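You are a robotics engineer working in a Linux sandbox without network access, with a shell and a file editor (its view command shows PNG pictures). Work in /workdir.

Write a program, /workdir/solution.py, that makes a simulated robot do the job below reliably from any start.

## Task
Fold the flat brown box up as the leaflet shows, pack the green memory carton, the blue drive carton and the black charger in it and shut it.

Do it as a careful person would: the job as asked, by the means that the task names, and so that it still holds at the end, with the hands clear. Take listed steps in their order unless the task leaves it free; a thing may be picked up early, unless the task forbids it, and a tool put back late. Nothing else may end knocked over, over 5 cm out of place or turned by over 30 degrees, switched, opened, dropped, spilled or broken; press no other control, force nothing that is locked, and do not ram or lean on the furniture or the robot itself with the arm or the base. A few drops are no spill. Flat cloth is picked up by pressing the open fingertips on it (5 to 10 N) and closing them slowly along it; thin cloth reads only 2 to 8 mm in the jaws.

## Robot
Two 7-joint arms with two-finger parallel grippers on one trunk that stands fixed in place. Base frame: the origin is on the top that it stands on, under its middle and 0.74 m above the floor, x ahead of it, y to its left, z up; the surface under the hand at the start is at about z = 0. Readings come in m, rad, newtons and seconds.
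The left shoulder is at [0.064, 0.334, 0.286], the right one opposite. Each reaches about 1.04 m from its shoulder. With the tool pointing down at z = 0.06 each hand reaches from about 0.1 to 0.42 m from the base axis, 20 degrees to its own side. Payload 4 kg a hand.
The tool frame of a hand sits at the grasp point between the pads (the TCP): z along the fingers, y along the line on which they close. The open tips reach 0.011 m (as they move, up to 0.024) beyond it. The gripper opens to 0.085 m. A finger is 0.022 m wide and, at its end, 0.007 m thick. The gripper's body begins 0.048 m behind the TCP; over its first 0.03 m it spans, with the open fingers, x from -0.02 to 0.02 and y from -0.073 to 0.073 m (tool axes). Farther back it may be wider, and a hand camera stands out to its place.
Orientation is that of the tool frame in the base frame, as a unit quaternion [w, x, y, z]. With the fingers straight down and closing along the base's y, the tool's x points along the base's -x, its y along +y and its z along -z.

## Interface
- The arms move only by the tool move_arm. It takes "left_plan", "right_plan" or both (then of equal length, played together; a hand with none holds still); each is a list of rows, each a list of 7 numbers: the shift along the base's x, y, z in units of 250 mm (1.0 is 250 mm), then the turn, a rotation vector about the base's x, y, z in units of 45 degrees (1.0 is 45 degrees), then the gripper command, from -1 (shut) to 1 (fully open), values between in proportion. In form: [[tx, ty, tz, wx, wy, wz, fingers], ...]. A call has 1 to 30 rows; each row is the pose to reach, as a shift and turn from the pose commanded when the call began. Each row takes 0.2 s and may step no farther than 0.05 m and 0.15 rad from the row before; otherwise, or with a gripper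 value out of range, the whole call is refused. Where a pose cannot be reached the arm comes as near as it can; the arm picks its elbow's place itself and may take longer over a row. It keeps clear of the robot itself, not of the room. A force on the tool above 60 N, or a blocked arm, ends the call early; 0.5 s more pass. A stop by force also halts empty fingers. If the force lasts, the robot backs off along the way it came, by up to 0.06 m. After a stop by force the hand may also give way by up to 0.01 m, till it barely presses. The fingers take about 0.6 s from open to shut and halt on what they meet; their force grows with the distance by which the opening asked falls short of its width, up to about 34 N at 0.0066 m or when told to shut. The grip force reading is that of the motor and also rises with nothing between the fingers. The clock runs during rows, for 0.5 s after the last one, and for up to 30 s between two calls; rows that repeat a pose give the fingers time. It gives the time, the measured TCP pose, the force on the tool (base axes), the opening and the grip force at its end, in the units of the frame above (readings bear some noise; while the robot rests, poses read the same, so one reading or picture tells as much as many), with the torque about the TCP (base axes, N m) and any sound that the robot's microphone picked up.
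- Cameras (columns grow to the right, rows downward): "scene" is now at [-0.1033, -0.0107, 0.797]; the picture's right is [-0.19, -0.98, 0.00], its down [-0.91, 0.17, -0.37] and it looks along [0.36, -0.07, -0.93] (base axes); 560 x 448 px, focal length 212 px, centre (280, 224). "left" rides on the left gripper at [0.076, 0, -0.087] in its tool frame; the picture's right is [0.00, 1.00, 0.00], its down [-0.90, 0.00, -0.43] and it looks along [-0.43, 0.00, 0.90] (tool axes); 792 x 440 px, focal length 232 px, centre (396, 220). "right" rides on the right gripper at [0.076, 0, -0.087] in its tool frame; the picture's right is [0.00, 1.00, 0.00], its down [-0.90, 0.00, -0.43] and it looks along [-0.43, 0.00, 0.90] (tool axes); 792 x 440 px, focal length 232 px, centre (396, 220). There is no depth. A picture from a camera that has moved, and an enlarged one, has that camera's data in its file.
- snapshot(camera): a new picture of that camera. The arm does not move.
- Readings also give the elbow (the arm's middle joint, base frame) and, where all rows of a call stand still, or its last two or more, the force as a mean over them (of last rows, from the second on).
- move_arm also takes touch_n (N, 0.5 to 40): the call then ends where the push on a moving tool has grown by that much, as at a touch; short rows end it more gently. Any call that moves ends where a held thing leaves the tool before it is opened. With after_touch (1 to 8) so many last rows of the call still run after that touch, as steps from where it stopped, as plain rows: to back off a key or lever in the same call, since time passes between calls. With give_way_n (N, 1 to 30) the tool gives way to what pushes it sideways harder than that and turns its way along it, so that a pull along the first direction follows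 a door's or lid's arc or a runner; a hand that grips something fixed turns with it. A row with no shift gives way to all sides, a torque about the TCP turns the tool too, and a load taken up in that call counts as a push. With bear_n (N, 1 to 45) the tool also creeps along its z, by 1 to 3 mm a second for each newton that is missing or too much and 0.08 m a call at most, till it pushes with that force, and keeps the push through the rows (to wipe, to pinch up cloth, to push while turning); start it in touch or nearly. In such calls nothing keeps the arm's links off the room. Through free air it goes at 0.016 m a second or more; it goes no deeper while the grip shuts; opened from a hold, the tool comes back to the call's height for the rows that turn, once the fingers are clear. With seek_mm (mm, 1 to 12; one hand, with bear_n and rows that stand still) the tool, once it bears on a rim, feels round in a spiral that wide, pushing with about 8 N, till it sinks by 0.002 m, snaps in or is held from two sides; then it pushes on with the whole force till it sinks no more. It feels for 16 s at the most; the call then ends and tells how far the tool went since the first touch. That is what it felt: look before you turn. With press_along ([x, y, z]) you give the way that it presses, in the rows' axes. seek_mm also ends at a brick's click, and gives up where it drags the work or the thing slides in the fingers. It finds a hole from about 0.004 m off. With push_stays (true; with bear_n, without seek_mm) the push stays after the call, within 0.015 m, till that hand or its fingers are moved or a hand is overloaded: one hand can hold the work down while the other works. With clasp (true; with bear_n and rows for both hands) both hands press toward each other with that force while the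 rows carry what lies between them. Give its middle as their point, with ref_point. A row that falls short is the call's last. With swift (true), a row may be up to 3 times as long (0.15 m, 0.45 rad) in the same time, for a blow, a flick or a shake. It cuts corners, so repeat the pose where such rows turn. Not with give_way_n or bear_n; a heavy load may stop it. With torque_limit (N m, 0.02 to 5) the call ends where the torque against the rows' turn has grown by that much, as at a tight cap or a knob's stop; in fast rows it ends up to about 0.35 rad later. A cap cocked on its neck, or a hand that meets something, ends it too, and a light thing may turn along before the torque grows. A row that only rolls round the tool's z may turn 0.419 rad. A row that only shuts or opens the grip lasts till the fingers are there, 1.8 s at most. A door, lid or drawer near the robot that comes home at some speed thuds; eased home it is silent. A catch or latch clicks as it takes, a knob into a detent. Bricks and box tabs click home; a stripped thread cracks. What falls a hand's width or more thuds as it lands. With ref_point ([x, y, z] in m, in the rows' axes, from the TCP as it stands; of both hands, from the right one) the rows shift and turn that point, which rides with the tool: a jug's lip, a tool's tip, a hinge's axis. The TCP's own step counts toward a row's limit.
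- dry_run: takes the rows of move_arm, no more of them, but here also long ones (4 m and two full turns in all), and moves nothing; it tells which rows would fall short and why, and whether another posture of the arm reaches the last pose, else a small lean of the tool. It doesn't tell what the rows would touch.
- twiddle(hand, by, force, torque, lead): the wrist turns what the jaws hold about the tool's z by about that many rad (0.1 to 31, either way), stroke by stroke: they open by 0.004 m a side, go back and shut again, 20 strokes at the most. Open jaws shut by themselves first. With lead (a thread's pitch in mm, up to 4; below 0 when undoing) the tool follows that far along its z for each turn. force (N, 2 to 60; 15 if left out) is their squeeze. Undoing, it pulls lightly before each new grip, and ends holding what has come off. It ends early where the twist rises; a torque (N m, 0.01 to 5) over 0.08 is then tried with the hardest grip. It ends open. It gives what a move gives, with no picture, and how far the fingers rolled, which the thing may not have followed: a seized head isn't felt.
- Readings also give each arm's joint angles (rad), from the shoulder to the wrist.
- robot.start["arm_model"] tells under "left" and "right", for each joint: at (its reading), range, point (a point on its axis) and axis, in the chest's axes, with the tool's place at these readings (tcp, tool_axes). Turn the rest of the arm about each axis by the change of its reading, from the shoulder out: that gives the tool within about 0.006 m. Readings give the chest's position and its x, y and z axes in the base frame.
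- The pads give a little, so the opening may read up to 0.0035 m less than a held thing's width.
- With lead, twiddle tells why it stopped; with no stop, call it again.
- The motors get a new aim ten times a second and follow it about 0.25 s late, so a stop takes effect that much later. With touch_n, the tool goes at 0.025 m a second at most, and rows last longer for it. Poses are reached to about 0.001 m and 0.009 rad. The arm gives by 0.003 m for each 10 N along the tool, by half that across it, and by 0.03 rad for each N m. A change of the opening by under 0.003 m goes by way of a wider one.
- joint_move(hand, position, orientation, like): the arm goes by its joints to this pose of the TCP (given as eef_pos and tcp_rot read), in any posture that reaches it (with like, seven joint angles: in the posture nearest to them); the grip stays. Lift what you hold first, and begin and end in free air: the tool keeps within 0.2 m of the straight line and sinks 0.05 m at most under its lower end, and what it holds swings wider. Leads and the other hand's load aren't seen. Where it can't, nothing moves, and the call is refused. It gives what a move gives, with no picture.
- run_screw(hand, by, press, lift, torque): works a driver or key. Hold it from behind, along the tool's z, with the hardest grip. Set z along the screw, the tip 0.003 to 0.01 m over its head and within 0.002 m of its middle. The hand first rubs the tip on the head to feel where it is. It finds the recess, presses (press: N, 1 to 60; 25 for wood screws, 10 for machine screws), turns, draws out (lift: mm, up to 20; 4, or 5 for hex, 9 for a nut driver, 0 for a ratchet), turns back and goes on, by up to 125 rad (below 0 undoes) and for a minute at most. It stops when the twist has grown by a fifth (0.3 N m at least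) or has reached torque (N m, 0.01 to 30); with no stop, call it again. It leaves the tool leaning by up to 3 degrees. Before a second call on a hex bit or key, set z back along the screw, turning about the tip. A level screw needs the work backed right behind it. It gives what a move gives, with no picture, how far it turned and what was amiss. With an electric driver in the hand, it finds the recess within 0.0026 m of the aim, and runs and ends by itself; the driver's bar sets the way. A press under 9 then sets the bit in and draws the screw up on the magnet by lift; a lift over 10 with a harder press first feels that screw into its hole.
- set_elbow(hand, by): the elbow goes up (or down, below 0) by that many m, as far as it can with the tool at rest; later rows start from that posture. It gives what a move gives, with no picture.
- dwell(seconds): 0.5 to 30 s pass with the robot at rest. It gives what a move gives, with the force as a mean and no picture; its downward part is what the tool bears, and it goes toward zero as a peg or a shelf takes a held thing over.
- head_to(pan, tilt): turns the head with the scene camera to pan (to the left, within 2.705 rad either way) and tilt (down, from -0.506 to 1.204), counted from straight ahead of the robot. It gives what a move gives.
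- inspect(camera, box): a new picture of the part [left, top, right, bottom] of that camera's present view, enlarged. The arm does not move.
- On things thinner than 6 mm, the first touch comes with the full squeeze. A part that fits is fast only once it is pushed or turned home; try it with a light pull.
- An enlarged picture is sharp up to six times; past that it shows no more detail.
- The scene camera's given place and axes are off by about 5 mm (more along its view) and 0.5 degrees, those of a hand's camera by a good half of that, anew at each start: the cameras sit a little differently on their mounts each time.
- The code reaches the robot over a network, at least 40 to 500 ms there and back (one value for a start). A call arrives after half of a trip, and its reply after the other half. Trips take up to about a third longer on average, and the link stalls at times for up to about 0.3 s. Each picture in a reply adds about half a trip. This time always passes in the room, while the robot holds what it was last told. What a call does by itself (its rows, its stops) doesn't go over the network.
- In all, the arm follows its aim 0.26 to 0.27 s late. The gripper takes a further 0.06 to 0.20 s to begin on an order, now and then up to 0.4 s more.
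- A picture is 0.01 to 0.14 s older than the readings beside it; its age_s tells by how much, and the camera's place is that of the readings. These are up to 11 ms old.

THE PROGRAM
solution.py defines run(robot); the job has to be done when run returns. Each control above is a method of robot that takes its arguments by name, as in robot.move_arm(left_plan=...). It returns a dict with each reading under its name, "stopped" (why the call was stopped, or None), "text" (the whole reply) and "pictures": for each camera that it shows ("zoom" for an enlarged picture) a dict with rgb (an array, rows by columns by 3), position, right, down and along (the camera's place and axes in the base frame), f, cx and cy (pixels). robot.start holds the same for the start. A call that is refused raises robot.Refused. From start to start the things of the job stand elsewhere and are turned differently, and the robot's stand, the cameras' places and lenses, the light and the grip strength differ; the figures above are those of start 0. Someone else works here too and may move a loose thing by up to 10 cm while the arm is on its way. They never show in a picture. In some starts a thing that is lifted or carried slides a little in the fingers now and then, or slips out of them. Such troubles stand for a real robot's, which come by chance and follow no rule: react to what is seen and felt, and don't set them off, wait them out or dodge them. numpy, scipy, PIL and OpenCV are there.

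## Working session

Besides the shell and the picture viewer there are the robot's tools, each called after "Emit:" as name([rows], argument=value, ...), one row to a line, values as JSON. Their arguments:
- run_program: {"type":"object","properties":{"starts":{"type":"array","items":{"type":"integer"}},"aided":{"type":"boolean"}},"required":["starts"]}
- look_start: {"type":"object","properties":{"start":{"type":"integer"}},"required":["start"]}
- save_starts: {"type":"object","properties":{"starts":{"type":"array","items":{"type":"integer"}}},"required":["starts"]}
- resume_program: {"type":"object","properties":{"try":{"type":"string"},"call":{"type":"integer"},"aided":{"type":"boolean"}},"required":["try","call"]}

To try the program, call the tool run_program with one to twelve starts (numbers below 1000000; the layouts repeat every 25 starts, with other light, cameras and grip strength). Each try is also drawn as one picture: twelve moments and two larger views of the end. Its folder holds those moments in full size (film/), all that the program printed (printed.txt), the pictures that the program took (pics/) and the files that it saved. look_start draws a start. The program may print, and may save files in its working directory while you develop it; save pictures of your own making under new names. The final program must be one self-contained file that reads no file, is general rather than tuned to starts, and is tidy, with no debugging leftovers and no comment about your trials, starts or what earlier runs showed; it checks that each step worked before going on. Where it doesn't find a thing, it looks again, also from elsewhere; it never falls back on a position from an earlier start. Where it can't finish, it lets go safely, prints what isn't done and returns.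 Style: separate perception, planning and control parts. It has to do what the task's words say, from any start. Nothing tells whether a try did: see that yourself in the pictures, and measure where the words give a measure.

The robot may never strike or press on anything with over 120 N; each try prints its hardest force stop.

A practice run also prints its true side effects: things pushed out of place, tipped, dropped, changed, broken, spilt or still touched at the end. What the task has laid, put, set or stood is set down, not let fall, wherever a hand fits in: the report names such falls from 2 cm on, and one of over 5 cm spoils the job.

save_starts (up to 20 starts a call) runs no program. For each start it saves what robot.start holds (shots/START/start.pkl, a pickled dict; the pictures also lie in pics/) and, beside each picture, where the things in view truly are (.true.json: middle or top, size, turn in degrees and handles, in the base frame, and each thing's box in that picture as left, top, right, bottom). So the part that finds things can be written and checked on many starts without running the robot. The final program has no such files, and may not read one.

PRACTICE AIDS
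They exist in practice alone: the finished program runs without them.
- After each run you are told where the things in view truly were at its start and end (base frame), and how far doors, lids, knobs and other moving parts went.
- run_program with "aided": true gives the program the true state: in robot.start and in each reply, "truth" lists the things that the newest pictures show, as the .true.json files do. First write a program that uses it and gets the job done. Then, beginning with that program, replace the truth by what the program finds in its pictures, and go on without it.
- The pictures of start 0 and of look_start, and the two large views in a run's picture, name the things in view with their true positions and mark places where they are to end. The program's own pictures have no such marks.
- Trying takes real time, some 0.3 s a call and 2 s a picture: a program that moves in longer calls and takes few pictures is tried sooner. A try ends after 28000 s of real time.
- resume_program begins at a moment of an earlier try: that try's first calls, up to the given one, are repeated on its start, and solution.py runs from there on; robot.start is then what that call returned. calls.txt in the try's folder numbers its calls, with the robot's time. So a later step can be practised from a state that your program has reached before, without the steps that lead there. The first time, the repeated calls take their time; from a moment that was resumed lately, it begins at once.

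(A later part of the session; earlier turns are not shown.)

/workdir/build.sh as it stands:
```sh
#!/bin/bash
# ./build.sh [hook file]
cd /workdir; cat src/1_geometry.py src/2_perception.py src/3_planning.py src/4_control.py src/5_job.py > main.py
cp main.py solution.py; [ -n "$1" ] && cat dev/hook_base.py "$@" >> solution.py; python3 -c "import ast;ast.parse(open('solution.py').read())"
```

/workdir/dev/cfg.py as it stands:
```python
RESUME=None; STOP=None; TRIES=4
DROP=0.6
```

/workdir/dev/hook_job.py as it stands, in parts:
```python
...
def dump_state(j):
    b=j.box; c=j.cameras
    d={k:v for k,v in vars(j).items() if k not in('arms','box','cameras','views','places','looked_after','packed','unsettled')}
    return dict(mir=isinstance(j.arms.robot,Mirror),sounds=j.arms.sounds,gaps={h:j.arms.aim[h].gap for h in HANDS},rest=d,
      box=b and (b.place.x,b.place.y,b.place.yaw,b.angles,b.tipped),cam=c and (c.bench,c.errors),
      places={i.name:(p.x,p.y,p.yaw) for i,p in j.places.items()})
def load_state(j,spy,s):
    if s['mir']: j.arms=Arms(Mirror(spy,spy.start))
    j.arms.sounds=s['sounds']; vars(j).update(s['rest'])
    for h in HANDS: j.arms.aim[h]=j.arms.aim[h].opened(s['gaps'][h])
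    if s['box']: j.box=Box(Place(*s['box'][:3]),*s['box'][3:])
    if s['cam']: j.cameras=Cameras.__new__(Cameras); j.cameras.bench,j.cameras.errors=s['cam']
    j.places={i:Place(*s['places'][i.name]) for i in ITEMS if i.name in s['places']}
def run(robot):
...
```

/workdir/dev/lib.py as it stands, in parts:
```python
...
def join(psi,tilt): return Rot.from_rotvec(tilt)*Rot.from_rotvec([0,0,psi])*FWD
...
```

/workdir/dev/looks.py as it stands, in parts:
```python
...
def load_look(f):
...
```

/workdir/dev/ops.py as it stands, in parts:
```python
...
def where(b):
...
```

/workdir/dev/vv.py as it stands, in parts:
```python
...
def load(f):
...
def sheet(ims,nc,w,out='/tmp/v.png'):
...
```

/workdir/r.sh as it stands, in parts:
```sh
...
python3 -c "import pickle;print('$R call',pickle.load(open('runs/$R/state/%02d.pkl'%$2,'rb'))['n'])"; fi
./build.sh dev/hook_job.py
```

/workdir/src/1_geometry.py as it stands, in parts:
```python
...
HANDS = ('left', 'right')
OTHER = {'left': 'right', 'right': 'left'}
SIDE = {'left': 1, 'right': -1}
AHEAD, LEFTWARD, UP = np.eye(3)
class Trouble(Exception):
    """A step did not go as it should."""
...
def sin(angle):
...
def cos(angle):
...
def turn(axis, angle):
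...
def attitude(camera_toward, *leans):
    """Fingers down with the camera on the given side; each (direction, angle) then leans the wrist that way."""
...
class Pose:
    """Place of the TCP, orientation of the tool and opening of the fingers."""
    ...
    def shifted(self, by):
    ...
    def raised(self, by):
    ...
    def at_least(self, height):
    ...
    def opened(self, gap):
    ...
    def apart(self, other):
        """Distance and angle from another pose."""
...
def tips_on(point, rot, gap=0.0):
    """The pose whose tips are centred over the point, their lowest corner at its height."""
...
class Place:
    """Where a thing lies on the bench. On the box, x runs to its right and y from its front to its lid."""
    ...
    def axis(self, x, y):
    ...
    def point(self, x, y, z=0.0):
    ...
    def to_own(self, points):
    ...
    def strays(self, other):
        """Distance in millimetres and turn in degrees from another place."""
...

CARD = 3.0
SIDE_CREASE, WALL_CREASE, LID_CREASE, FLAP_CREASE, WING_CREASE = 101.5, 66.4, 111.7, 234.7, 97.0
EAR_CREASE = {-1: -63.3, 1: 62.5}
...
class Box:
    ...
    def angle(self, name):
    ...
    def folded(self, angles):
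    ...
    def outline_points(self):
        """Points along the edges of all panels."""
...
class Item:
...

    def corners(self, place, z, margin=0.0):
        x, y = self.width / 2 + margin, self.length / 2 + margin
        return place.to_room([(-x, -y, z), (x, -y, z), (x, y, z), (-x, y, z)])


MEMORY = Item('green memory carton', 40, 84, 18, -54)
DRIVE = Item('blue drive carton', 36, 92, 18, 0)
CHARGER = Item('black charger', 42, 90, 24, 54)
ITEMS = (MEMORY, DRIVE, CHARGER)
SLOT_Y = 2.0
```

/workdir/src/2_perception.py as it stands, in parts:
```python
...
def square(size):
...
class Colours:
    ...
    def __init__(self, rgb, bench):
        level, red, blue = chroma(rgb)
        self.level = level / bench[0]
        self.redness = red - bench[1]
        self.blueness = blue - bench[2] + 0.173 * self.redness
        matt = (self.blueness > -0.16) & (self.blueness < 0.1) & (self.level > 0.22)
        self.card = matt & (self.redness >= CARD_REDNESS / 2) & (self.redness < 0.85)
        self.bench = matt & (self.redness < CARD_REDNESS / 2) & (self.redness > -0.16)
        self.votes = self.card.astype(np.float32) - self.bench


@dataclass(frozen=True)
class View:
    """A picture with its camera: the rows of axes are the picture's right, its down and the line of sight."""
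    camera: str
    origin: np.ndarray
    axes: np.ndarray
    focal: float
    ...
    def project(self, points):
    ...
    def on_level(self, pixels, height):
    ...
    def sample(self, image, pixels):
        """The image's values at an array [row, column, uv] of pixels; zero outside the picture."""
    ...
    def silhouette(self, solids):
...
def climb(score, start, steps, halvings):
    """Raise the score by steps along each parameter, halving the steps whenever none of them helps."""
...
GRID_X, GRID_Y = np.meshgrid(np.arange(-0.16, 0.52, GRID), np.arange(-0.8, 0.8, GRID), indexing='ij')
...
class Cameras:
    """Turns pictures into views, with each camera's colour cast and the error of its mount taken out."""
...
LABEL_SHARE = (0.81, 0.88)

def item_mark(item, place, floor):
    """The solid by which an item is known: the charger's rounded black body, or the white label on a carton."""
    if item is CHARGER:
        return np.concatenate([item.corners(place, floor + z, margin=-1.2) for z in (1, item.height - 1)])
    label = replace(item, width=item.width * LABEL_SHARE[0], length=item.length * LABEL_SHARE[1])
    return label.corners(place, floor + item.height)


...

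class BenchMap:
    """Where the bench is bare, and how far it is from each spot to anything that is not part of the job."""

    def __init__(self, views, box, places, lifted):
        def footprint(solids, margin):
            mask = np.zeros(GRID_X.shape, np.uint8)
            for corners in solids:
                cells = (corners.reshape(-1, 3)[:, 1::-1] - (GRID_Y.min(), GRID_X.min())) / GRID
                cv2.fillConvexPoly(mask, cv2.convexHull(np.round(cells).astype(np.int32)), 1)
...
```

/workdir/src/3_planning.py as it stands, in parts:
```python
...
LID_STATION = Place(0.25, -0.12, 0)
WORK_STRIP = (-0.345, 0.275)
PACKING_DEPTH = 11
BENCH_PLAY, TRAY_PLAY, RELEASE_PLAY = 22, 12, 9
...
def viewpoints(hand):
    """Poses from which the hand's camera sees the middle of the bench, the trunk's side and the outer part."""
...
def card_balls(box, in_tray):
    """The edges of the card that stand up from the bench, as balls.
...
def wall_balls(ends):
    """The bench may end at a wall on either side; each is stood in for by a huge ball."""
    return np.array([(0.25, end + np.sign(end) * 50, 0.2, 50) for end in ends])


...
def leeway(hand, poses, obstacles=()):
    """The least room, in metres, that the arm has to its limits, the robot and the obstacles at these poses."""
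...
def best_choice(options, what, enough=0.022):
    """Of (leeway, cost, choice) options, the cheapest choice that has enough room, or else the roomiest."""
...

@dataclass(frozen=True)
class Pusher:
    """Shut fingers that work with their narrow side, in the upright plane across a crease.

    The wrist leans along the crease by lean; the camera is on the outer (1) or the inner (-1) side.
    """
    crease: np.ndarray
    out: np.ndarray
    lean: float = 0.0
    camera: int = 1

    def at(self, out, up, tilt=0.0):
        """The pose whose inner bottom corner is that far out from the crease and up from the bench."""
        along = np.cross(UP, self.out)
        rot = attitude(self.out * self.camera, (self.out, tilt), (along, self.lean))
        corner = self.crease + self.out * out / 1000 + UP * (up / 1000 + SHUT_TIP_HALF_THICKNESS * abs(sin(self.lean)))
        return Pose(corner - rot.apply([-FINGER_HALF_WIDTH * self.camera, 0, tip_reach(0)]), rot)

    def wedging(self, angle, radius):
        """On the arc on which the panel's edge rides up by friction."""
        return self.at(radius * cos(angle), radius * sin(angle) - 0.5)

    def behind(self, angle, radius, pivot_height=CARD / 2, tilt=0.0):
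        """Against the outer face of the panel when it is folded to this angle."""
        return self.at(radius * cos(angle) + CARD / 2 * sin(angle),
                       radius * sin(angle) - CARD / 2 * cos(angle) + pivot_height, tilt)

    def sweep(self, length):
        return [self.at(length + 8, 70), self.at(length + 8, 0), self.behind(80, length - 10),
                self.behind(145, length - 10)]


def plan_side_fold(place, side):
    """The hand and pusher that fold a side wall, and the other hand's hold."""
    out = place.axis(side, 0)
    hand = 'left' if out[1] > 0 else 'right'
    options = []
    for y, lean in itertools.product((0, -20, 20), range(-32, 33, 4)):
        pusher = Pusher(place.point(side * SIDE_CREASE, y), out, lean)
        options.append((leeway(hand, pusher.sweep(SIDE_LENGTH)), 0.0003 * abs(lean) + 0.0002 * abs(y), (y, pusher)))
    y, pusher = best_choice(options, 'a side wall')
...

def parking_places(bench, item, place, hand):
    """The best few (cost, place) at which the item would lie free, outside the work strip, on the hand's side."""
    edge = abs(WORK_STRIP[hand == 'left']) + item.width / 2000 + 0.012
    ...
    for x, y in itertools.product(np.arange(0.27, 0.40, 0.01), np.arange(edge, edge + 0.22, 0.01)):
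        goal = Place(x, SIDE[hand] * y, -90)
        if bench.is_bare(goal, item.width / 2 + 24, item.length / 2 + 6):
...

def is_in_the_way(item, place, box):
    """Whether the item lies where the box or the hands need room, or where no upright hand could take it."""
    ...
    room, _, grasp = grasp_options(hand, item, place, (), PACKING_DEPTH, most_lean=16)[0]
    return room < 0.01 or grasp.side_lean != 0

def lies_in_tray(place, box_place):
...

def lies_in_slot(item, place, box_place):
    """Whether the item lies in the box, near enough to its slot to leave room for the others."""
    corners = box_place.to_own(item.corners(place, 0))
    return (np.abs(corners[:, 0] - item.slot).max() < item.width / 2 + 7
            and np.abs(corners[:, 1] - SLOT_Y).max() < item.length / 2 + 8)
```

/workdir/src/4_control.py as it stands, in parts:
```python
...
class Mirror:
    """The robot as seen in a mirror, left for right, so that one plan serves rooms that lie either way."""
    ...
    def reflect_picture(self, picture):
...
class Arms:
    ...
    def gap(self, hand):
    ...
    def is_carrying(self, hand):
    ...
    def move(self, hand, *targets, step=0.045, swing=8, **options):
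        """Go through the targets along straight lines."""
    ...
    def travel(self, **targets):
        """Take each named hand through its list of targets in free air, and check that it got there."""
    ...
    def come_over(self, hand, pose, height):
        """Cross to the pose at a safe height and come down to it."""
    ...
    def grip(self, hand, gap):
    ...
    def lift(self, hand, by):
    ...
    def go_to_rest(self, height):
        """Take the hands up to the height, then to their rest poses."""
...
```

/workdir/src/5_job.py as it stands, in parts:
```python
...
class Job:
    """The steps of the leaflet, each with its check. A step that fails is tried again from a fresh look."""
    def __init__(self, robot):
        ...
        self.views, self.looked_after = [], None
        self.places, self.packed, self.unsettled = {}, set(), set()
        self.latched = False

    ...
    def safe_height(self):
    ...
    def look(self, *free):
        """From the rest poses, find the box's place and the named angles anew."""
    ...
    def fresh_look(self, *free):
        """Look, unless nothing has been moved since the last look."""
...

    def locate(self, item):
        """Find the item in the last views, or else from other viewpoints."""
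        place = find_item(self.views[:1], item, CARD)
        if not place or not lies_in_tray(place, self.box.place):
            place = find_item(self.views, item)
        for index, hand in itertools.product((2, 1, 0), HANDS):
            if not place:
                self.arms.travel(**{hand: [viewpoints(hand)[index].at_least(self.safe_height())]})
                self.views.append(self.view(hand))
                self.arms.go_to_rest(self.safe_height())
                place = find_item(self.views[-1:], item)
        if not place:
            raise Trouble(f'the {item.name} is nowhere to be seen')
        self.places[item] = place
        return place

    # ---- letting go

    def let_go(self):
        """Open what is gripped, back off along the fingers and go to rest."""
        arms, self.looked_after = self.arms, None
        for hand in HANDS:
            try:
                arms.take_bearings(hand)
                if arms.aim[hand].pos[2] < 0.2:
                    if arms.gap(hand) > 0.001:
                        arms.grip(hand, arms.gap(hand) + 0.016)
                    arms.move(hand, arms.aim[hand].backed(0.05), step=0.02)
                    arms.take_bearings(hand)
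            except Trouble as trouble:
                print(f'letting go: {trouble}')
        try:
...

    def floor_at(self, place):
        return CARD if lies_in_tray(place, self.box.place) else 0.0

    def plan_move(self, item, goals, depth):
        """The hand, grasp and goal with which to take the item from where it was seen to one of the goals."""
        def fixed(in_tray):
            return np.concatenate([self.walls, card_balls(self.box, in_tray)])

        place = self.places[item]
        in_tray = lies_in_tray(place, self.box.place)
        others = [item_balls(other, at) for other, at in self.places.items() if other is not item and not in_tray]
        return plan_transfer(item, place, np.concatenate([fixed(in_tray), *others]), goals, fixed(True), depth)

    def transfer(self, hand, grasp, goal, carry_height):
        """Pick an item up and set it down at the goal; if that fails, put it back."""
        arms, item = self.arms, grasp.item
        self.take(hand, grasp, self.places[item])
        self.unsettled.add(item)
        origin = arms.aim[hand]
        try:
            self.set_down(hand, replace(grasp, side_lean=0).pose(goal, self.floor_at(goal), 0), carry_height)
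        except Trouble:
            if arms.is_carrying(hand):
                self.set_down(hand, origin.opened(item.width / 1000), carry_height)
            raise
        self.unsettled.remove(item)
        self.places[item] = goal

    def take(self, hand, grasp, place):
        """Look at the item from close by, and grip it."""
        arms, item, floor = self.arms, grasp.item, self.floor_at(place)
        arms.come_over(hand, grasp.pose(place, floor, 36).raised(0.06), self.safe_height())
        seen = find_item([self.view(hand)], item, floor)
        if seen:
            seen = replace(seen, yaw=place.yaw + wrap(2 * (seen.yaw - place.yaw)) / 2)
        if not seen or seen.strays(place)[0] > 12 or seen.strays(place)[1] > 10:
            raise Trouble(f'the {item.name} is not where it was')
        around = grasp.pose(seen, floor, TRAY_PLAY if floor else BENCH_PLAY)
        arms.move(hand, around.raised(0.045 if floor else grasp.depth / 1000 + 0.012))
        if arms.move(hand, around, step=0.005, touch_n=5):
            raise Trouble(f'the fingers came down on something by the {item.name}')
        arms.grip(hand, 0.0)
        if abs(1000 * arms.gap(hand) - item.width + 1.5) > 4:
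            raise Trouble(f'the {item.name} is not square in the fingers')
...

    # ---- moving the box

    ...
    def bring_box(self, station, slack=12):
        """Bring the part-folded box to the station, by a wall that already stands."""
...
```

View /tmp/v.png

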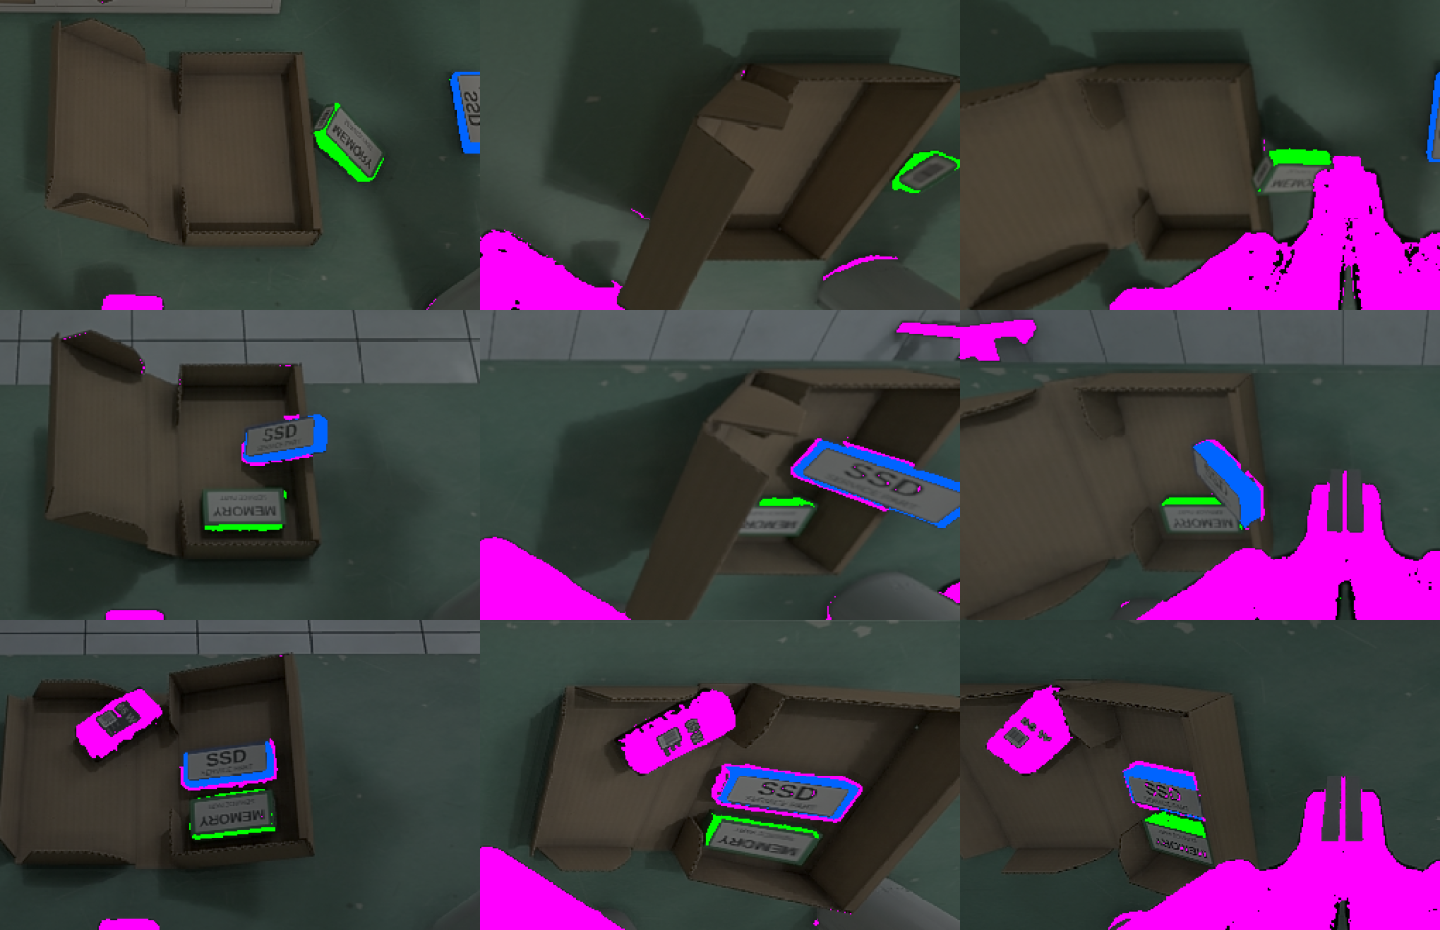

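```bash
cd /workdir && python3 - <<'E'
def sub(s,a,b,n=1):
    assert s.count(a)>=1,(a,s.count(a)); return s.replace(a,b)
p='src/1_geometry.py'; s=open(p).read()
s=sub(s,'''CARD = 3.0
''','''@dataclass(frozen=True)
class Lie(Place):
    """An item's place, with the height of its underside and how it is tipped along and across its length."""
    floor: float = 0.0
    pitch: float = 0.0
    roll: float = 0.0

    @property
    def tipping(self):
        return turn(self.axis(1, 0), self.pitch) * turn(self.axis(0, 1), self.roll)

    @property
    def is_flat(self):
        return self.pitch == self.roll == 0 and self.floor <= CARD

    def to_room(self, points):
        return self.tipping.apply(super().to_room(points) - self.point(0, 0)) + self.point(0, 0, self.floor)

    def turned_round(self):
        return replace(self, yaw=self.yaw + 180, pitch=-self.pitch, roll=-self.roll)

    def named_like(self, other):
        """The same lie, its length counted in the same sense as that of the other."""
        return self.turned_round() if cos(self.yaw - other.yaw) < 0 else self

    def agrees_with(self, other):
        distance, turned = self.strays(other)
        return (np.hypot(distance, self.floor - other.floor) < 12 and turned < 10
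                and np.hypot(self.pitch - other.pitch, self.roll - other.roll) < 15)


CARD = 3.0
''')
s=sub(s,'''    def corners(self, place, z, margin=0.0):
        x, y = self.width / 2 + margin, self.length / 2 + margin
        return place.to_room([(-x, -y, z), (x, -y, z), (x, y, z), (-x, y, z)])
''','''    def corners(self, lie, *heights, margin=0.0):
        x, y = self.width / 2 + margin, self.length / 2 + margin
        return lie.to_room(list(itertools.product((-x, x), (-y, y), heights)))
''')
open(p,'w').write(s)

p='src/2_perception.py'; s=open(p).read()
s=sub(s,'''        self.votes = self.card.astype(np.float32) - self.bench
''','''        self.votes = self.card.astype(np.float32) - self.bench

    def white(self, least_level):
        return (np.abs(self.redness - 0.34) < 0.16) & (np.abs(self.blueness - 0.18) < 0.12) & (self.level > least_level)

    def black(self, most_level, with_deep_shade=False):
        grey = (self.redness > 0.14) & (self.blueness > 0.06) | with_deep_shade & (self.level < 0.17)
        return cv2.morphologyEx((grey & (self.level < most_level)).astype(np.uint8), cv2.MORPH_OPEN, square(3))
''')
a=s.index('def item_mark('); b=s.index('class BenchMap')
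s=s[:a]+'''def outlines(mask):
    return [outline for outline in cv2.findContours(mask.astype(np.uint8), cv2.RETR_LIST, cv2.CHAIN_APPROX_NONE)[0]
            if len(outline) > 30]


def rough_lie(view, outline, item, height, least_share):
    """(x, y, yaw) in millimetres of a patch at this height, or None if it is off the bench or of the wrong size."""
    flat = view.on_level(cv2.convexHull(outline)[:, 0].astype(float), height / 1000)[:, :2]
    (x, y), sizes, angle = cv2.minAreaRect((1000 * flat).astype(np.float32))
    fits = 0.5 < min(sizes) / item.width < 2 and least_share < max(sizes) / item.length < 1.6
    if fits and GRID_X.min() < x / 1000 < 0.46 and abs(y) < 720:
        return x, y, angle - 90 * (sizes[0] > sizes[1])
    return None


def item_mark(item, lie):
    """The solid by which an item is known: the charger's rounded black body, or the white label on a carton."""
    if item is CHARGER:
        return item.corners(lie, 1, item.height - 1, margin=-1.2)
    label = replace(item, width=item.width * LABEL_SHARE[0], length=item.length * LABEL_SHARE[1])
    return label.corners(lie, item.height)


def mark_outlines(view, item):
    """Outlines of the patches that have the colour of the item's mark."""
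    if item is CHARGER:
        return [outline for level, deep in itertools.product((0.6, 1.1), (False, True))
                for outline in outlines(view.colours.black(level, deep))]
    return outlines(view.colours.white(0.75))


def looks_like(view, item, lie):
    """Whether the item's top looks right: a carton's coloured rim, or the charger's bar code between plain ends."""
    colours = view.colours
    if item is CHARGER:
        x, y = np.meshgrid(np.arange(-14, 15, 2), np.arange(-38, 39, 2))
        spots = lie.to_room(np.column_stack([x.ravel(), y.ravel(), np.full(x.size, item.height)]))
        level = view.sample(colours.level, view.project(spots).reshape(*x.shape, 2))
        ends, middle = level[np.abs(y) > 27], level[np.abs(y) < 20]
        body = np.median(ends)
        return body < 1 and np.percentile(middle, 93) > max(1.45 * body, body + 0.2, 1.25 * np.percentile(ends, 95))
    rim = view.silhouette([item.corners(lie, item.height)]) > view.silhouette([item_mark(item, lie)])
    if not rim.any():
        return False
    blueness, redness = np.median(colours.blueness[rim]), np.median(colours.redness[rim])
    return blueness > 0.3 if item is DRIVE else blueness < 0.15 and redness < 0.2


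def item_sightings(view, item, floor):
    """(match, lie) for each patch in the view that has the shape and colours of the item, lying face up."""
    def lie_at(at):
        return Lie(at[0] / 1000, at[1] / 1000, at[2], floor)

    def match(at):
        shape = view.silhouette([item_mark(item, lie_at(at))])
        return cv2.countNonZero(shape & blob) / cv2.countNonZero(shape | blob)

    sightings = []
    for outline in mark_outlines(view, item):
        if start := rough_lie(view, outline, item, floor + item.height * (0.5 if item is CHARGER else 1), 0.6):
            blob = cv2.fillConvexPoly(np.zeros(view.colours.card.shape, np.uint8), cv2.convexHull(outline), 1)
            at, overlap = climb(match, start, (4, 4, 8), 4)
            if overlap > 0.78 and looks_like(view, item, lie_at(at)):
                sightings.append((overlap, lie_at(at)))
    return sightings


def find_item(views, item, floor=0.0):
    """How the item lies flat on that floor, from the view that shows it best, or None."""
    sightings = [sighting for view in views for sighting in item_sightings(view, item, floor)]
    return max(sightings, key=lambda sighting: sighting[0])[1] if sightings else None


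def body_patches(view, item):
    """The pixels that may show any side of the item. Black that runs off the picture is the robot's own."""
    colours = view.colours
    if item is CHARGER:
        _, parts = cv2.connectedComponents(colours.black(0.7))
        body = ~np.isin(parts, np.concatenate([[0], parts[0], parts[-1]]))
    else:
        tinted = (colours.redness < -0.2) & (colours.blueness < 0.2) if item is MEMORY else colours.blueness > 0.36
        tinted = (tinted & (colours.level > 0.1)).astype(np.uint8)
        _, parts = cv2.connectedComponents(colours.white(0.45).astype(np.uint8))
        rimmed = np.bincount(parts[cv2.dilate(tinted, square(7)) > 0], minlength=parts.max() + 1)
        labels = np.flatnonzero(rimmed > 0.05 * np.bincount(parts.ravel()))
        body = (tinted > 0) | np.isin(parts, labels[labels > 0])
    body = cv2.morphologyEx(body.astype(np.uint8), cv2.MORPH_CLOSE, square(7))
    return cv2.drawContours(body, cv2.findContours(body, cv2.RETR_EXTERNAL, cv2.CHAIN_APPROX_SIMPLE)[0], -1, 1, -1)


def find_fallen_item(views, item):
    """How the item lies, be it leaning or face down, by its silhouettes. The first view must show it well."""
    def lie_at(at):
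        x, y, yaw, height, pitch, roll = at
        centred = Lie(x / 1000, y / 1000, yaw, height, pitch, roll)
        x, y, floor = centred.to_room([(0, 0, -item.height / 2)])[0]
        return replace(centred, x=x, y=y, floor=1000 * floor)

    def score(at):
        corners = item.corners(lie_at(at), 0, item.height, margin=-0.8)
        sunk = max(-1000 * corners[:, 2].min(), 0)
        return (sum(weight * cv2.sumElems(vote * view.silhouette([corners]))[0]
                    for view, vote, weight in zip(views, votes, weights)) - 0.03 * sunk - 0.001 * np.abs(at[4:]).sum())

    patches = [body_patches(view, item) for view in views]
    votes = [np.where(patch, 1, -0.4 * view.colours.card - view.colours.bench).astype(np.float32)
             for view, patch in zip(views, patches)]
    fits = []
    for outline in outlines(patches[0]):
        if start := rough_lie(views[0], outline, item, 25, 0.5):
            spot = np.array([*start[:2], 25]) / 1000
            weights = [(np.linalg.norm(view.origin - spot) / view.focal) ** 2 * 1e6 / (item.width * item.length)
                       for view in views]
            starts = [(*start, height, pitch, 0) for height, pitch in ((12, 0), (35, -35), (35, 35), (55, 0))]
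            at, top = max((climb(score, at, (8, 8, 12, 8, 16, 16), 3) for at in starts), key=lambda fit: fit[1])
            shape = views[0].silhouette([item.corners(lie_at(at), 0, item.height)])
            blob = cv2.drawContours(np.zeros_like(shape), [outline], -1, 1, -1)
            if cv2.countNonZero(shape & blob) > 0.62 * cv2.countNonZero(shape | blob):
                fits.append((top, lie_at(at)))
    if not fits:
        return None
    lie = max(fits, key=lambda fit: fit[0])[1]
    if max(abs(lie.pitch), abs(lie.roll), lie.floor) < 8:
        return Lie(lie.x, lie.y, lie.yaw, float(np.clip(lie.floor, 0, CARD)))
    return lie


'''+s[b:]
open(p,'w').write(s)

p='src/3_planning.py'; s=open(p).read()
a=s.index('@dataclass(frozen=True)\nclass Grasp'); b=s.index('def parking_places')
s=s[:a]+'''@dataclass(frozen=True)
class Grasp:
    """How a hand holds an item across its width: how deep and how far along it, the camera's end, and two leans."""
    hand: str
    item: Item
    depth: float
    shift: float
    camera: int
    lean: float
    side_lean: float

    def pose(self, lie, play):
        """With the item lying so and the fingers open by play beyond its width."""
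        item, middle = self.item, lie.point(0, 0)
        rot = attitude(lie.axis(0, self.camera), (lie.axis(0, 1), self.lean), (lie.axis(1, 0), self.side_lean))
        flat = tips_on(lie.point(0, self.shift, item.height - self.depth), rot, item.width / 1000)
        return Pose(lie.point(0, 0, lie.floor) + lie.tipping.apply(flat.pos - middle), lie.tipping * rot,
                    (item.width + play) / 1000)

    def setting_down(self, lie, play):
        """The same once the item has settled square in the fingers."""
        return replace(self, side_lean=0).pose(lie, play)


def item_balls(item, lie):
    ends = item.length / 2 - item.width / 2
    centres = lie.to_room([(0, y, item.height - item.width / 2) for y in (-ends, 0, ends)])
    return np.column_stack([centres, np.full(3, item.width / 2000)])


def grasp_options(hand, item, lie, obstacles, depth, failed=(), most_lean=48):
    """(leeway, cost, grasp) for the ways in which the hand could take the item from above, the best first.

    Poses close to those that have failed cost extra.
    """
    options = []
    for shift, camera, lean, side_lean in itertools.product(
            (0, -24, 24), (1, -1), range(-most_lean, most_lean + 1, 4), (0, -8, 8)):
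        grasp = Grasp(hand, item, depth, shift, camera, lean, side_lean)
        pose = grasp.pose(lie, BENCH_PLAY)
        cost = (0.0002 * (abs(lean) + abs(lean - lie.pitch)) / 2 + 0.0001 * max(camera * lean, 0)
                + 0.001 * abs(side_lean) + 0.0003 * abs(shift)
                + sum(0.02 for other in failed if np.all(np.less(pose.apart(other), (0.018, 14)))))
        options.append((leeway(hand, [pose, pose.raised(0.06)], obstacles), cost, grasp))
    return sorted(options, key=lambda option: option[1] - min(option[0], 0.022))


def plan_transfer(item, lie, obstacles, goals, goal_obstacles, depth, failed):
    """The grasp and goal (of each hand's (cost, lie) goals, either way round) with which to move an item."""
    options = []
    for hand in HANDS:
        across = -SIDE[hand] * lie.y
        if across > (0.2 if lie.x > 0.12 else 0.0):
            continue
        for room, cost, grasp in grasp_options(hand, item, lie, obstacles, depth, failed)[:30]:
            for goal_cost, goal in goals[hand]:
                for way in (goal, goal.turned_round()):
                    pose = grasp.setting_down(way, RELEASE_PLAY)
                    goal_room = leeway(hand, [pose.raised(by) for by in (0, 0.04, 0.08, 0.12)], goal_obstacles)
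                    options.append((min(room, goal_room), cost + goal_cost + 0.02 * across, (grasp, way)))
    if not options:
        raise Trouble(f'no free place for the {item.name}')
    return best_choice(options, f'the {item.name}')


def carry_height(box, lie, goal):
    """How high the item must go to clear the box, whose lid may spring up when it is taken."""
    if box.angle('back wall') > 3:
        box = replace(box.folded({'back wall': max(box.angle('back wall'), 45)}), tipped=False)
    points, way = box.outline_points(), np.linspace(lie.point(0, 0), goal.point(0, 0), 20)
    near = np.linalg.norm(points[:, None, :2] - way[None, :, :2], axis=2).min(axis=1) < 0.07
    return max(points[near, 2].max(initial=0) + 0.014, 0.04) + (0 if lie.is_flat else 0.035)


'''+s[b:]
s=sub(s,"goal = Place(x, SIDE[hand] * y, -90)","goal = Lie(x, SIDE[hand] * y, -90)")
s=sub(s,"return room < 0.01 or grasp.side_lean != 0","return room < 0.01 or grasp.side_lean != 0 or grasp.shift != 0")
s=sub(s,'''    return (np.abs(corners[:, 0] - item.slot)''','''    return (place.is_flat and np.abs(corners[:, 0] - item.slot)''')
s=sub(s,'''    """The bench may end at a wall on either side; each is stood in for by a huge ball."""
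    return np.array([(0.25, end + np.sign(end) * 50, 0.2, 50) for end in ends])''','''    """Huge balls for the walls at which the bench may end, and for what stands behind and beyond the work."""
    sides = [(0.25, end + np.sign(end) * 50, 0.2, 50) for end in ends]
    stands = [(x + np.sign(x) * 50 * cos(20), 0, -50 * sin(20), 50) for x in WORK_DEPTH]
    return np.array(sides + stands)''')
s=sub(s,"WORK_STRIP = (-0.345, 0.275)\n","WORK_STRIP, WORK_DEPTH = (-0.345, 0.275), (-0.075, 0.435)\n")
open(p,'w').write(s)

p='src/5_job.py'; s=open(p).read()
s=sub(s,"        self.places, self.packed, self.unsettled = {}, set(), set()\n","        self.lies, self.packed, self.fallen = {}, set(), {}\n        self.failed_grasps = []\n")
a=s.index('    def locate('); b=s.index('    # ---- letting go')
s=s[:a]+'''    def locate(self, item):
        """Find the item in the last views, or else from other viewpoints."""
        lie = find_fallen_item(self.views + self.fallen[item], item) if item in self.fallen else None
        if not lie or lie.is_flat:
            in_tray = find_item(self.views[:1], item, CARD)
            lie = in_tray if in_tray and lies_in_tray(in_tray, self.box.place) else find_item(self.views, item) or lie
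        for index, hand in itertools.product((2, 1, 0), HANDS):
            if not lie:
                self.arms.travel(**{hand: [viewpoints(hand)[index].at_least(self.safe_height())]})
                self.views.append(self.view(hand))
                self.arms.go_to_rest(self.safe_height())
                lie = find_item(self.views[-1:], item)
                if not lie and item in self.fallen:
                    lie = find_fallen_item(self.views[::-1], item)
        if not lie:
            raise Trouble(f'the {item.name} is nowhere to be seen')
        self.lies[item] = lie
        return lie

    def look_closely(self, hand, item):
        """The item's lie by the hand's camera, which is over it. A view that shows it elsewhere is kept."""
        lie, view = self.lies[item], self.view(hand)
        seen = lie.is_flat and find_item([view], item, lie.floor)
        if not seen or not seen.named_like(lie).agrees_with(lie):
            seen = find_fallen_item([view] + self.views, item)
        if not seen or not seen.named_like(lie).agrees_with(lie):
            self.fallen[item] = [view] if seen else []
            raise Trouble(f'the {item.name} does not lie as it did')
        return seen.named_like(lie)

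'''+s[b:]
a=s.index('    def floor_at('); b=s.index('    # ---- moving the box')
s=s[:a]+'''    def plan_move(self, item, goals, depth):
        """The grasp and goal with which to take the item from where it was seen to one of the goals."""
        def fixed(in_tray):
            return np.concatenate([self.walls, card_balls(self.box, in_tray)])

        lie = self.lies[item]
        in_tray = lies_in_tray(lie, self.box.place)
        others = [item_balls(other, at) for other, at in self.lies.items() if other is not item and not in_tray]
        return plan_transfer(item, lie, np.concatenate([fixed(in_tray), *others]), goals, fixed(True), depth,
                             self.failed_grasps)

    def transfer(self, grasp, goal):
        """Pick an item up and set it down at the goal; if that fails, put it back."""
        arms, hand, item = self.arms, grasp.hand, grasp.item
        height = carry_height(self.box, self.lies[item], goal)
        self.take(grasp)
        self.fallen[item] = []
        origin = arms.aim[hand]
        try:
            self.set_down(hand, grasp.setting_down(goal, 0), height)
        except Trouble:
            if arms.is_carrying(hand):
                self.set_down(hand, origin.opened(item.width / 1000), height)
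            raise
        del self.fallen[item]
        self.lies[item] = goal

    def take(self, grasp):
        """Look at the item from close by, and grip it. The grasp counts as failed until the item is held."""
        arms, hand, item = self.arms, grasp.hand, grasp.item
        planned = grasp.pose(self.lies[item], 36)
        self.failed_grasps.append(planned)
        arms.come_over(hand, planned.raised(0.06), self.safe_height())
        lie = self.look_closely(hand, item)
        in_tray = lies_in_tray(lie, self.box.place)
        around = grasp.pose(lie, TRAY_PLAY if in_tray and lie.is_flat else BENCH_PLAY)
        arms.move(hand, around.shifted(lie.tipping.apply(UP) * (0.045 if in_tray else grasp.depth / 1000 + 0.012)))
        if arms.move(hand, around, step=0.005, touch_n=5):
            raise Trouble(f'the fingers came down on something by the {item.name}')
        arms.grip(hand, 0.0)
        if abs(1000 * arms.gap(hand) - item.width + 1.5) > 4:
            raise Trouble(f'the {item.name} is not square in the fingers')
        self.failed_grasps.clear()

    def set_down(self, hand, pose, height):
        """Carry the held item over the pose, lower it till it touches, and let it go."""
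        arms, holding = self.arms, pose.opened(0.0)
        arms.travel(**{hand: [arms.aim[hand].at_least(pose.pos[2] + height), holding.raised(height),
                              holding.raised(min(height, 0.058))]})
        if not arms.is_carrying(hand):
            raise Trouble('the item has slipped out of the fingers')
        arms.move(hand, holding.raised(-0.008), step=0.005, touch_n=3)
        if arms.aim[hand].pos[2] > pose.pos[2] + 0.016:
            raise Trouble('the item came down on something')
        arms.grip(hand, pose.gap + RELEASE_PLAY / 1000)
        arms.lift(hand, 0.06)

    def park(self, item):
        bench = BenchMap(self.views, self.box, self.lies, item)
        goals = {hand: parking_places(bench, item, self.lies[item], hand) for hand in HANDS}
        self.transfer(*self.plan_move(item, goals, depth=item.height - 4))

    def clear_the_way(self):
        """Park every item that lies where the box or the hands will need room."""
        for _ in range(2 * len(ITEMS)):
            self.fresh_look()
            blocking = [item for item in ITEMS
                        if item not in self.packed and is_in_the_way(item, self.locate(item), self.box)]
            if not blocking:
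                return
            self.park(max(blocking, key=lambda item: self.lies[item].x + 0.5 * abs(self.lies[item].y)))
        raise Trouble('items still lie in the way')

    def is_in_slot(self, item):
        """Goes by the view from above where it can: from the sides, the walls hide a part of the item."""
        seen = (find_item(self.views[:1], item, CARD) or find_item(self.views[1:], item, CARD)
                or find_fallen_item(self.views, item))
        return bool(seen) and lies_in_slot(item, seen, self.box.place)

    def put_in_slot(self, item):
        self.bring_box(LID_STATION, slack=40)
        self.locate(item)
        x, y, _ = self.box.place.point(item.slot, SLOT_Y)
        goals = dict.fromkeys(HANDS, [(0.0, Lie(x, y, self.box.place.yaw, CARD))])
        try:
            plan = self.plan_move(item, goals, PACKING_DEPTH)
        except Trouble:
            self.park(item)
            raise
        self.transfer(*plan)
        self.look('back wall', 'lid')
        if not self.is_in_slot(item):
            self.fallen[item] = []
            raise Trouble(f'the {item.name} does not lie in its place')

    def pack(self, item):
        """Set the item down in its slot, and again any earlier one that has left its own.

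        An item that has fallen is taken up and set down properly, by way of the bench if it lies on the box.
        """
        self.fresh_look('back wall', 'lid')
        for other in list(self.fallen):
            if not lies_free(self.locate(other), self.box):
                self.park(other)
                self.look('back wall', 'lid')
        for other in ITEMS[:ITEMS.index(item) + 1]:
            if other in self.fallen or not self.is_in_slot(other):
                self.put_in_slot(other)
            self.packed.add(other)

'''+s[b:]
open(p,'w').write(s)
p='src/3_planning.py'; s=open(p).read()
s=sub(s,'''def lies_in_slot(''','''def lies_free(lie, box):
    """Whether an item lies flat, and neither on the back wall nor on the lid."""
    x, y, _ = box.place.to_own(lie.point(0, 0))
    return lie.is_flat and not (abs(x) < SIDE_CREASE and WALL_CREASE < y < FLAP_CREASE)


def lies_in_slot(''')
open(p,'w').write(s)

p='dev/hook_job.py'; s=open(p).read()
s=s.replace("'places','looked_after','packed','unsettled')","'lies','looked_after','packed','fallen','failed_grasps')").replace("j.places.items()","j.lies.items()").replace("j.places={i:Place","j.lies={i:Lie")
open(p,'w').write(s)
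E
./build.sh dev/hook_job.py; cat > /tmp/e.py <<'E'
import sys; sys.path.insert(0,'/workdir/dev')
from looks import *
def close(f,st):
    C=Cameras.__new__(Cameras); C.bench,C.errors=st['cam']; p=vv.load(f); cam=p['camera']
    if st['mir']: p=Mirror.reflect_picture(Mirror,p); cam=OTHER.get(cam,cam)
    return C.view(cam,p),p
def show(l,it):
    if not l: return None
    return np.round(1000*l.to_room([(0,0,it.height/2)])[0]).tolist(),round(l.yaw),round(l.floor),round(l.pitch),round(l.roll)
ims=[]
for f,c,it in (('runs/063_start111/v/0423.look','0425',MEMORY),('runs/063_start113/v/0419.look','0421',DRIVE),('runs/063_start110/v/0428.look','0430',CHARGER),('runs/063_start113/v/0390.look','0392',MEMORY)):
    V,P,b,free,tb,T,st=load_look(f); cv,cp=close(f[:-9]+c+'.pkl',st); t=T[it.name]
    t0=time.time(); l=find_fallen_item(V,it); t1=time.time()-t0; l2=find_fallen_item([cv]+V,it)
    print(it.name,t['centre'],t['yaw'],t['tilt'],st['mir'],show(l,it),show(l2,it),'%.1fs'%t1,l2 and l2.named_like(l).agrees_with(l))
    for v,p in zip(V+[cv],P+[cp]):
        im=np.ascontiguousarray((255*(p['rgb']/255)**.7).astype('u1'))
        for L,col in((l,(255,0,255)),(l2,(255,255,0))):
            if L: cv2.polylines(im,[cv2.convexHull(np.round(16*v.project(it.corners(L,0,it.height))).astype('i4'))],True,col,1,cv2.LINE_AA,4)
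        u=v.project(l.point(0,0,25)); x,y=int(np.clip(u[0]-110,0,im.shape[1]-220)),int(np.clip(u[1]-70,0,im.shape[0]-140)); ims.append(im[y:y+140,x:x+220])
    j=Job.__new__(Job); j.views=V; j.box=b; j.walls=wall_balls((-0.8,0.6)); j.lies={}; j.fallen={it:[]}; j.failed_grasps=[]
    for i in ITEMS: j.locate(i)
    t0=time.time(); bench=BenchMap(V,b,j.lies,it); goals={h:parking_places(bench,it,j.lies[it],h) for h in HANDS}
    g,goal=j.plan_move(it,goals,it.height-4); print('   ',g.hand,g.shift,g.camera,g.lean,g.side_lean,show(goal,it),'h %.3f'%carry_height(b,j.lies[it],goal),lies_free(j.lies[it],b),'%.1fs'%(time.time()-t0))
vv.sheet(ims,4,330)
E
python3 /tmp/e.py
```

```text
green memory carton [0.253, 0.225, 0.032] 31.0 36 True ([255.0, -223.0, 31.0], -29, 24, 35, -4) ([255.0, -225.0, 31.0], -29, 24, 34, -4) 1.4s True
    right 0 -1 36 8 ([290.0, -447.0, 9.0], -90, 0, 0, 0) h 0.096 False 2.9s
blue drive carton [0.267, -0.157, 0.043] 173.0 44 False ([266.0, -157.0, 43.0], -12, 36, -41, -8) ([268.0, -157.0, 43.0], -13, 36, -40, -12) 1.4s True
    right 24 1 -4 0 ([310.0, -375.0, 9.0], -90, 0, 0, 0) h 0.096 False 5.0s
black charger [0.31, 0.011, 0.015] -143.0 0 False ([311.0, 10.0, 16.0], 37, 4, -2, -8) ([312.0, 11.0, 15.0], 37, 3, 0, 0) 1.1s True
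    right 24 1 4 0 ([300.0, -378.0, 12.0], -90, 0, 0, 0) h 0.202 False 4.7sTraceback (most recent call last):
  File "/tmp/e.py", line 14, in <module>
    print(it.name,t['centre'],t['yaw'],t['tilt'],st['mir'],show(l,it),show(l2,it),'%.1fs'%t1,l2 and l2.named_like(l).agrees_with(l))
                                                                                                    ~~~~~~~~~~~~~^^^
  File "/workdir/main.py", line 166, in named_like
    return self.turned_round() if cos(self.yaw - other.yaw) < 0 else self
                                                 ^^^^^^^^^
AttributeError: 'NoneType' object has no attribute 'yaw'
```

View /tmp/v.png

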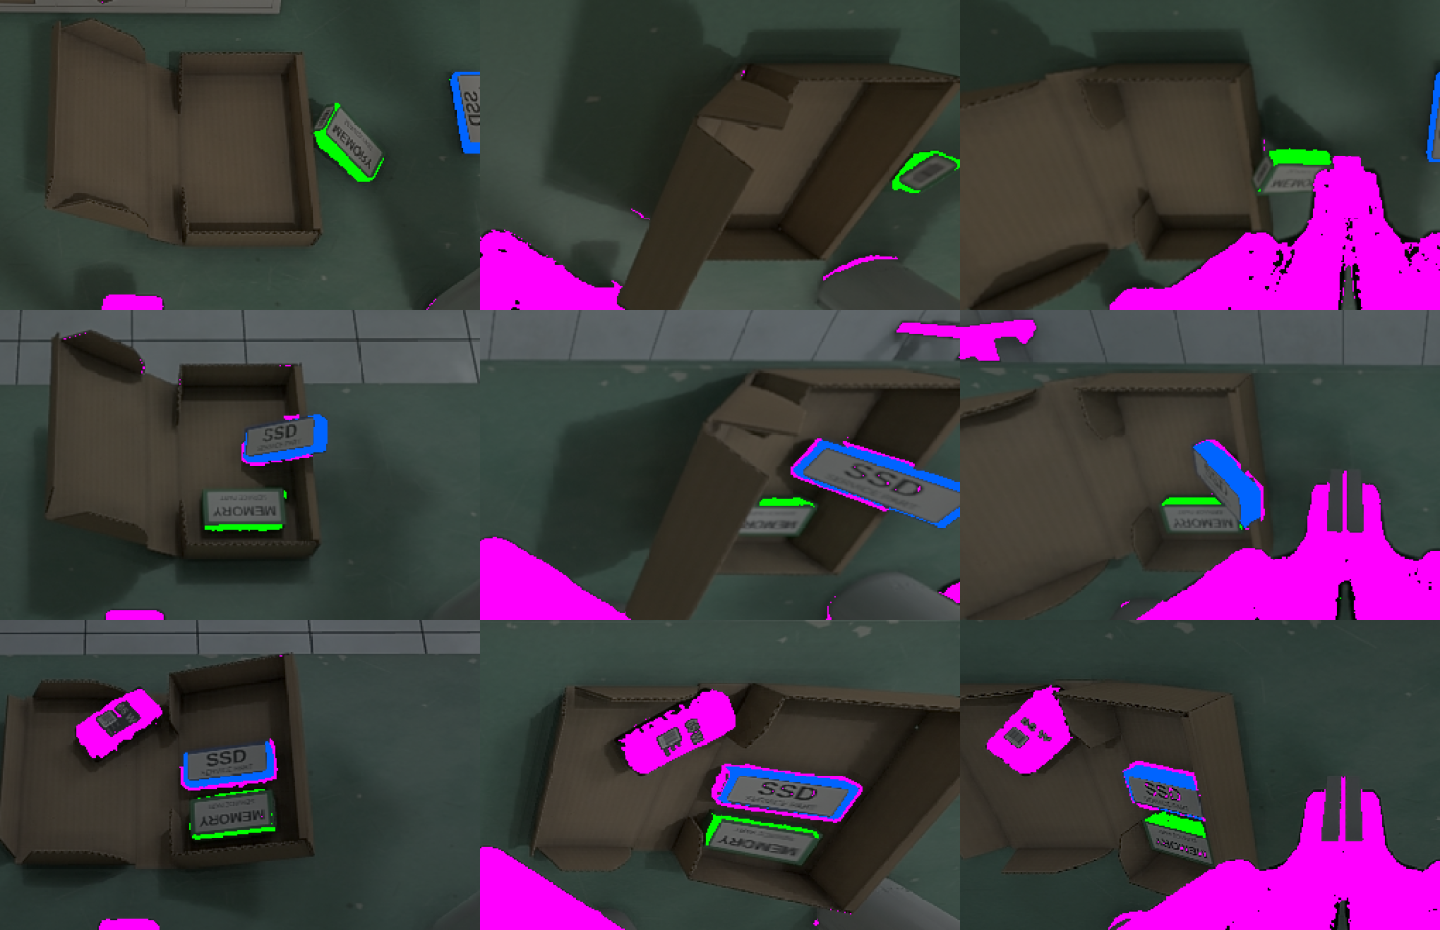

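```bash
cd /workdir && python3 - <<'E'
p='src/2_perception.py'; s=open(p).read()
s=s.replace("(colours.redness < -0.2) & (colours.blueness < 0.2) if item is MEMORY else colours.blueness > 0.36","(colours.redness < -0.17) & (colours.blueness < 0.2) if item is MEMORY else colours.blueness > 0.36")
s=s.replace("parts[cv2.dilate(tinted, square(7)) > 0]","parts[cv2.dilate(tinted, square(9)) > 0]").replace("rimmed > 0.05 *","rimmed > 0.03 *")
open(p,'w').write(s)
E
./build.sh dev/hook_job.py; cat > /tmp/f.py <<'E'
import sys; sys.path.insert(0,'/workdir/dev')
from looks import *
from multiprocessing import Pool
cv2.setNumThreads(1)
def one(f):
    V,P,b,free,tb,T,st=load_look(f); o=[]
    for it in ITEMS:
        t=T.get(it.name); 
        if not t: continue
        c=np.array(t['centre'])*(1,-1 if st['mir'] else 1,1); l=find_fallen_item(V,it)
        o.append('%s(%d,%d):'%(it.name[:3],1000*c[0],1000*c[1])+('-' if not l else '%.0f%s'%(1000*np.linalg.norm(l.to_room([(0,0,it.height/2)])[0]-c),'' if l.is_flat else '/f%d,p%d,r%d'%(l.floor,l.pitch,l.roll))))
    return f[5:17]+' '+' '.join(o)
fs=[]
for d in sorted(glob.glob('runs/06[23]*')):
    L=sorted(glob.glob(d+'/v/*.look'))
    if len(L)>20: fs+=[L[-2],L[-3]]
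with Pool(os.cpu_count()) as p: print('\n'.join(p.map(one,fs)))
E
nproc; timeout 500 python3 /tmp/f.py
```

```text
2
062_start104 gre(200,-115):- blu(256,-115):2 bla(309,-118):13/f16,p9,r-2
062_start104 gre(200,-115):- blu(256,-115):2 bla(309,-118):12/f15,p5,r-8
062_start105 gre(201,-118):5 blu(257,-114):3/f6,p2,r8 bla(310,-113):-
062_start105 gre(201,-118):6 blu(257,-114):3/f5,p0,r8 bla(303,339):7/f6,p1,r-16
062_start106 gre(195,-115):- blu(250,-117):2 bla(306,-118):11/f13,p13,r0
062_start106 gre(195,-115):- blu(250,-117):1 bla(296,232):-
062_start108 gre(195,-120):- blu(253,-119):1 bla(309,-117):10/f11,p0,r-8
062_start108 gre(195,-120):- blu(253,-119):1 bla(300,359):13/f12,p-8,r20
062_start109 gre(200,-114):- blu(257,-112):7/f8,p5,r4 bla(228,441):2
062_start109 gre(200,-114):- blu(257,-112):4 bla(229,443):3
062_start20/ gre(194,-109):- blu(251,-120):5/f8,p0,r2 bla(305,-118):11/f12,p12,r-2
062_start20/ gre(194,-109):- blu(251,-120):7/f10,p4,r4 bla(301,302):52/f44,p-20,r14
062_start3/v gre(202,-115):7 blu(258,-115):1 bla(313,-112):-
062_start3/v gre(202,-115):8 blu(258,-115):1 bla(303,308):16/f15,p17,r-8
063_start110 gre(281,239):- blu(332,264):2/f13,p-8,r-4 bla(299,448):-
063_start110 gre(255,99):- blu(309,116):15/f29,p-32,r0 bla(300,309):6/f8,p0,r-4
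063_start111 gre(253,-225):1/f23,p35,r-2 blu(301,-373):4 bla(299,308):4
063_start111 gre(253,-225):2/f23,p35,r-2 blu(301,-373):5 bla(299,308):21/f21,p25,r-8
063_start113 gre(201,-114):5/f3,p0,r-10 blu(267,-157):0/f36,p-40,r-12 bla(302,348):7/f7,p1,r20
063_start113 gre(201,-114):6/f3,p0,r-10 blu(267,-157):1/f36,p-41,r-8 bla(302,348):7/f7,p1,r20
```

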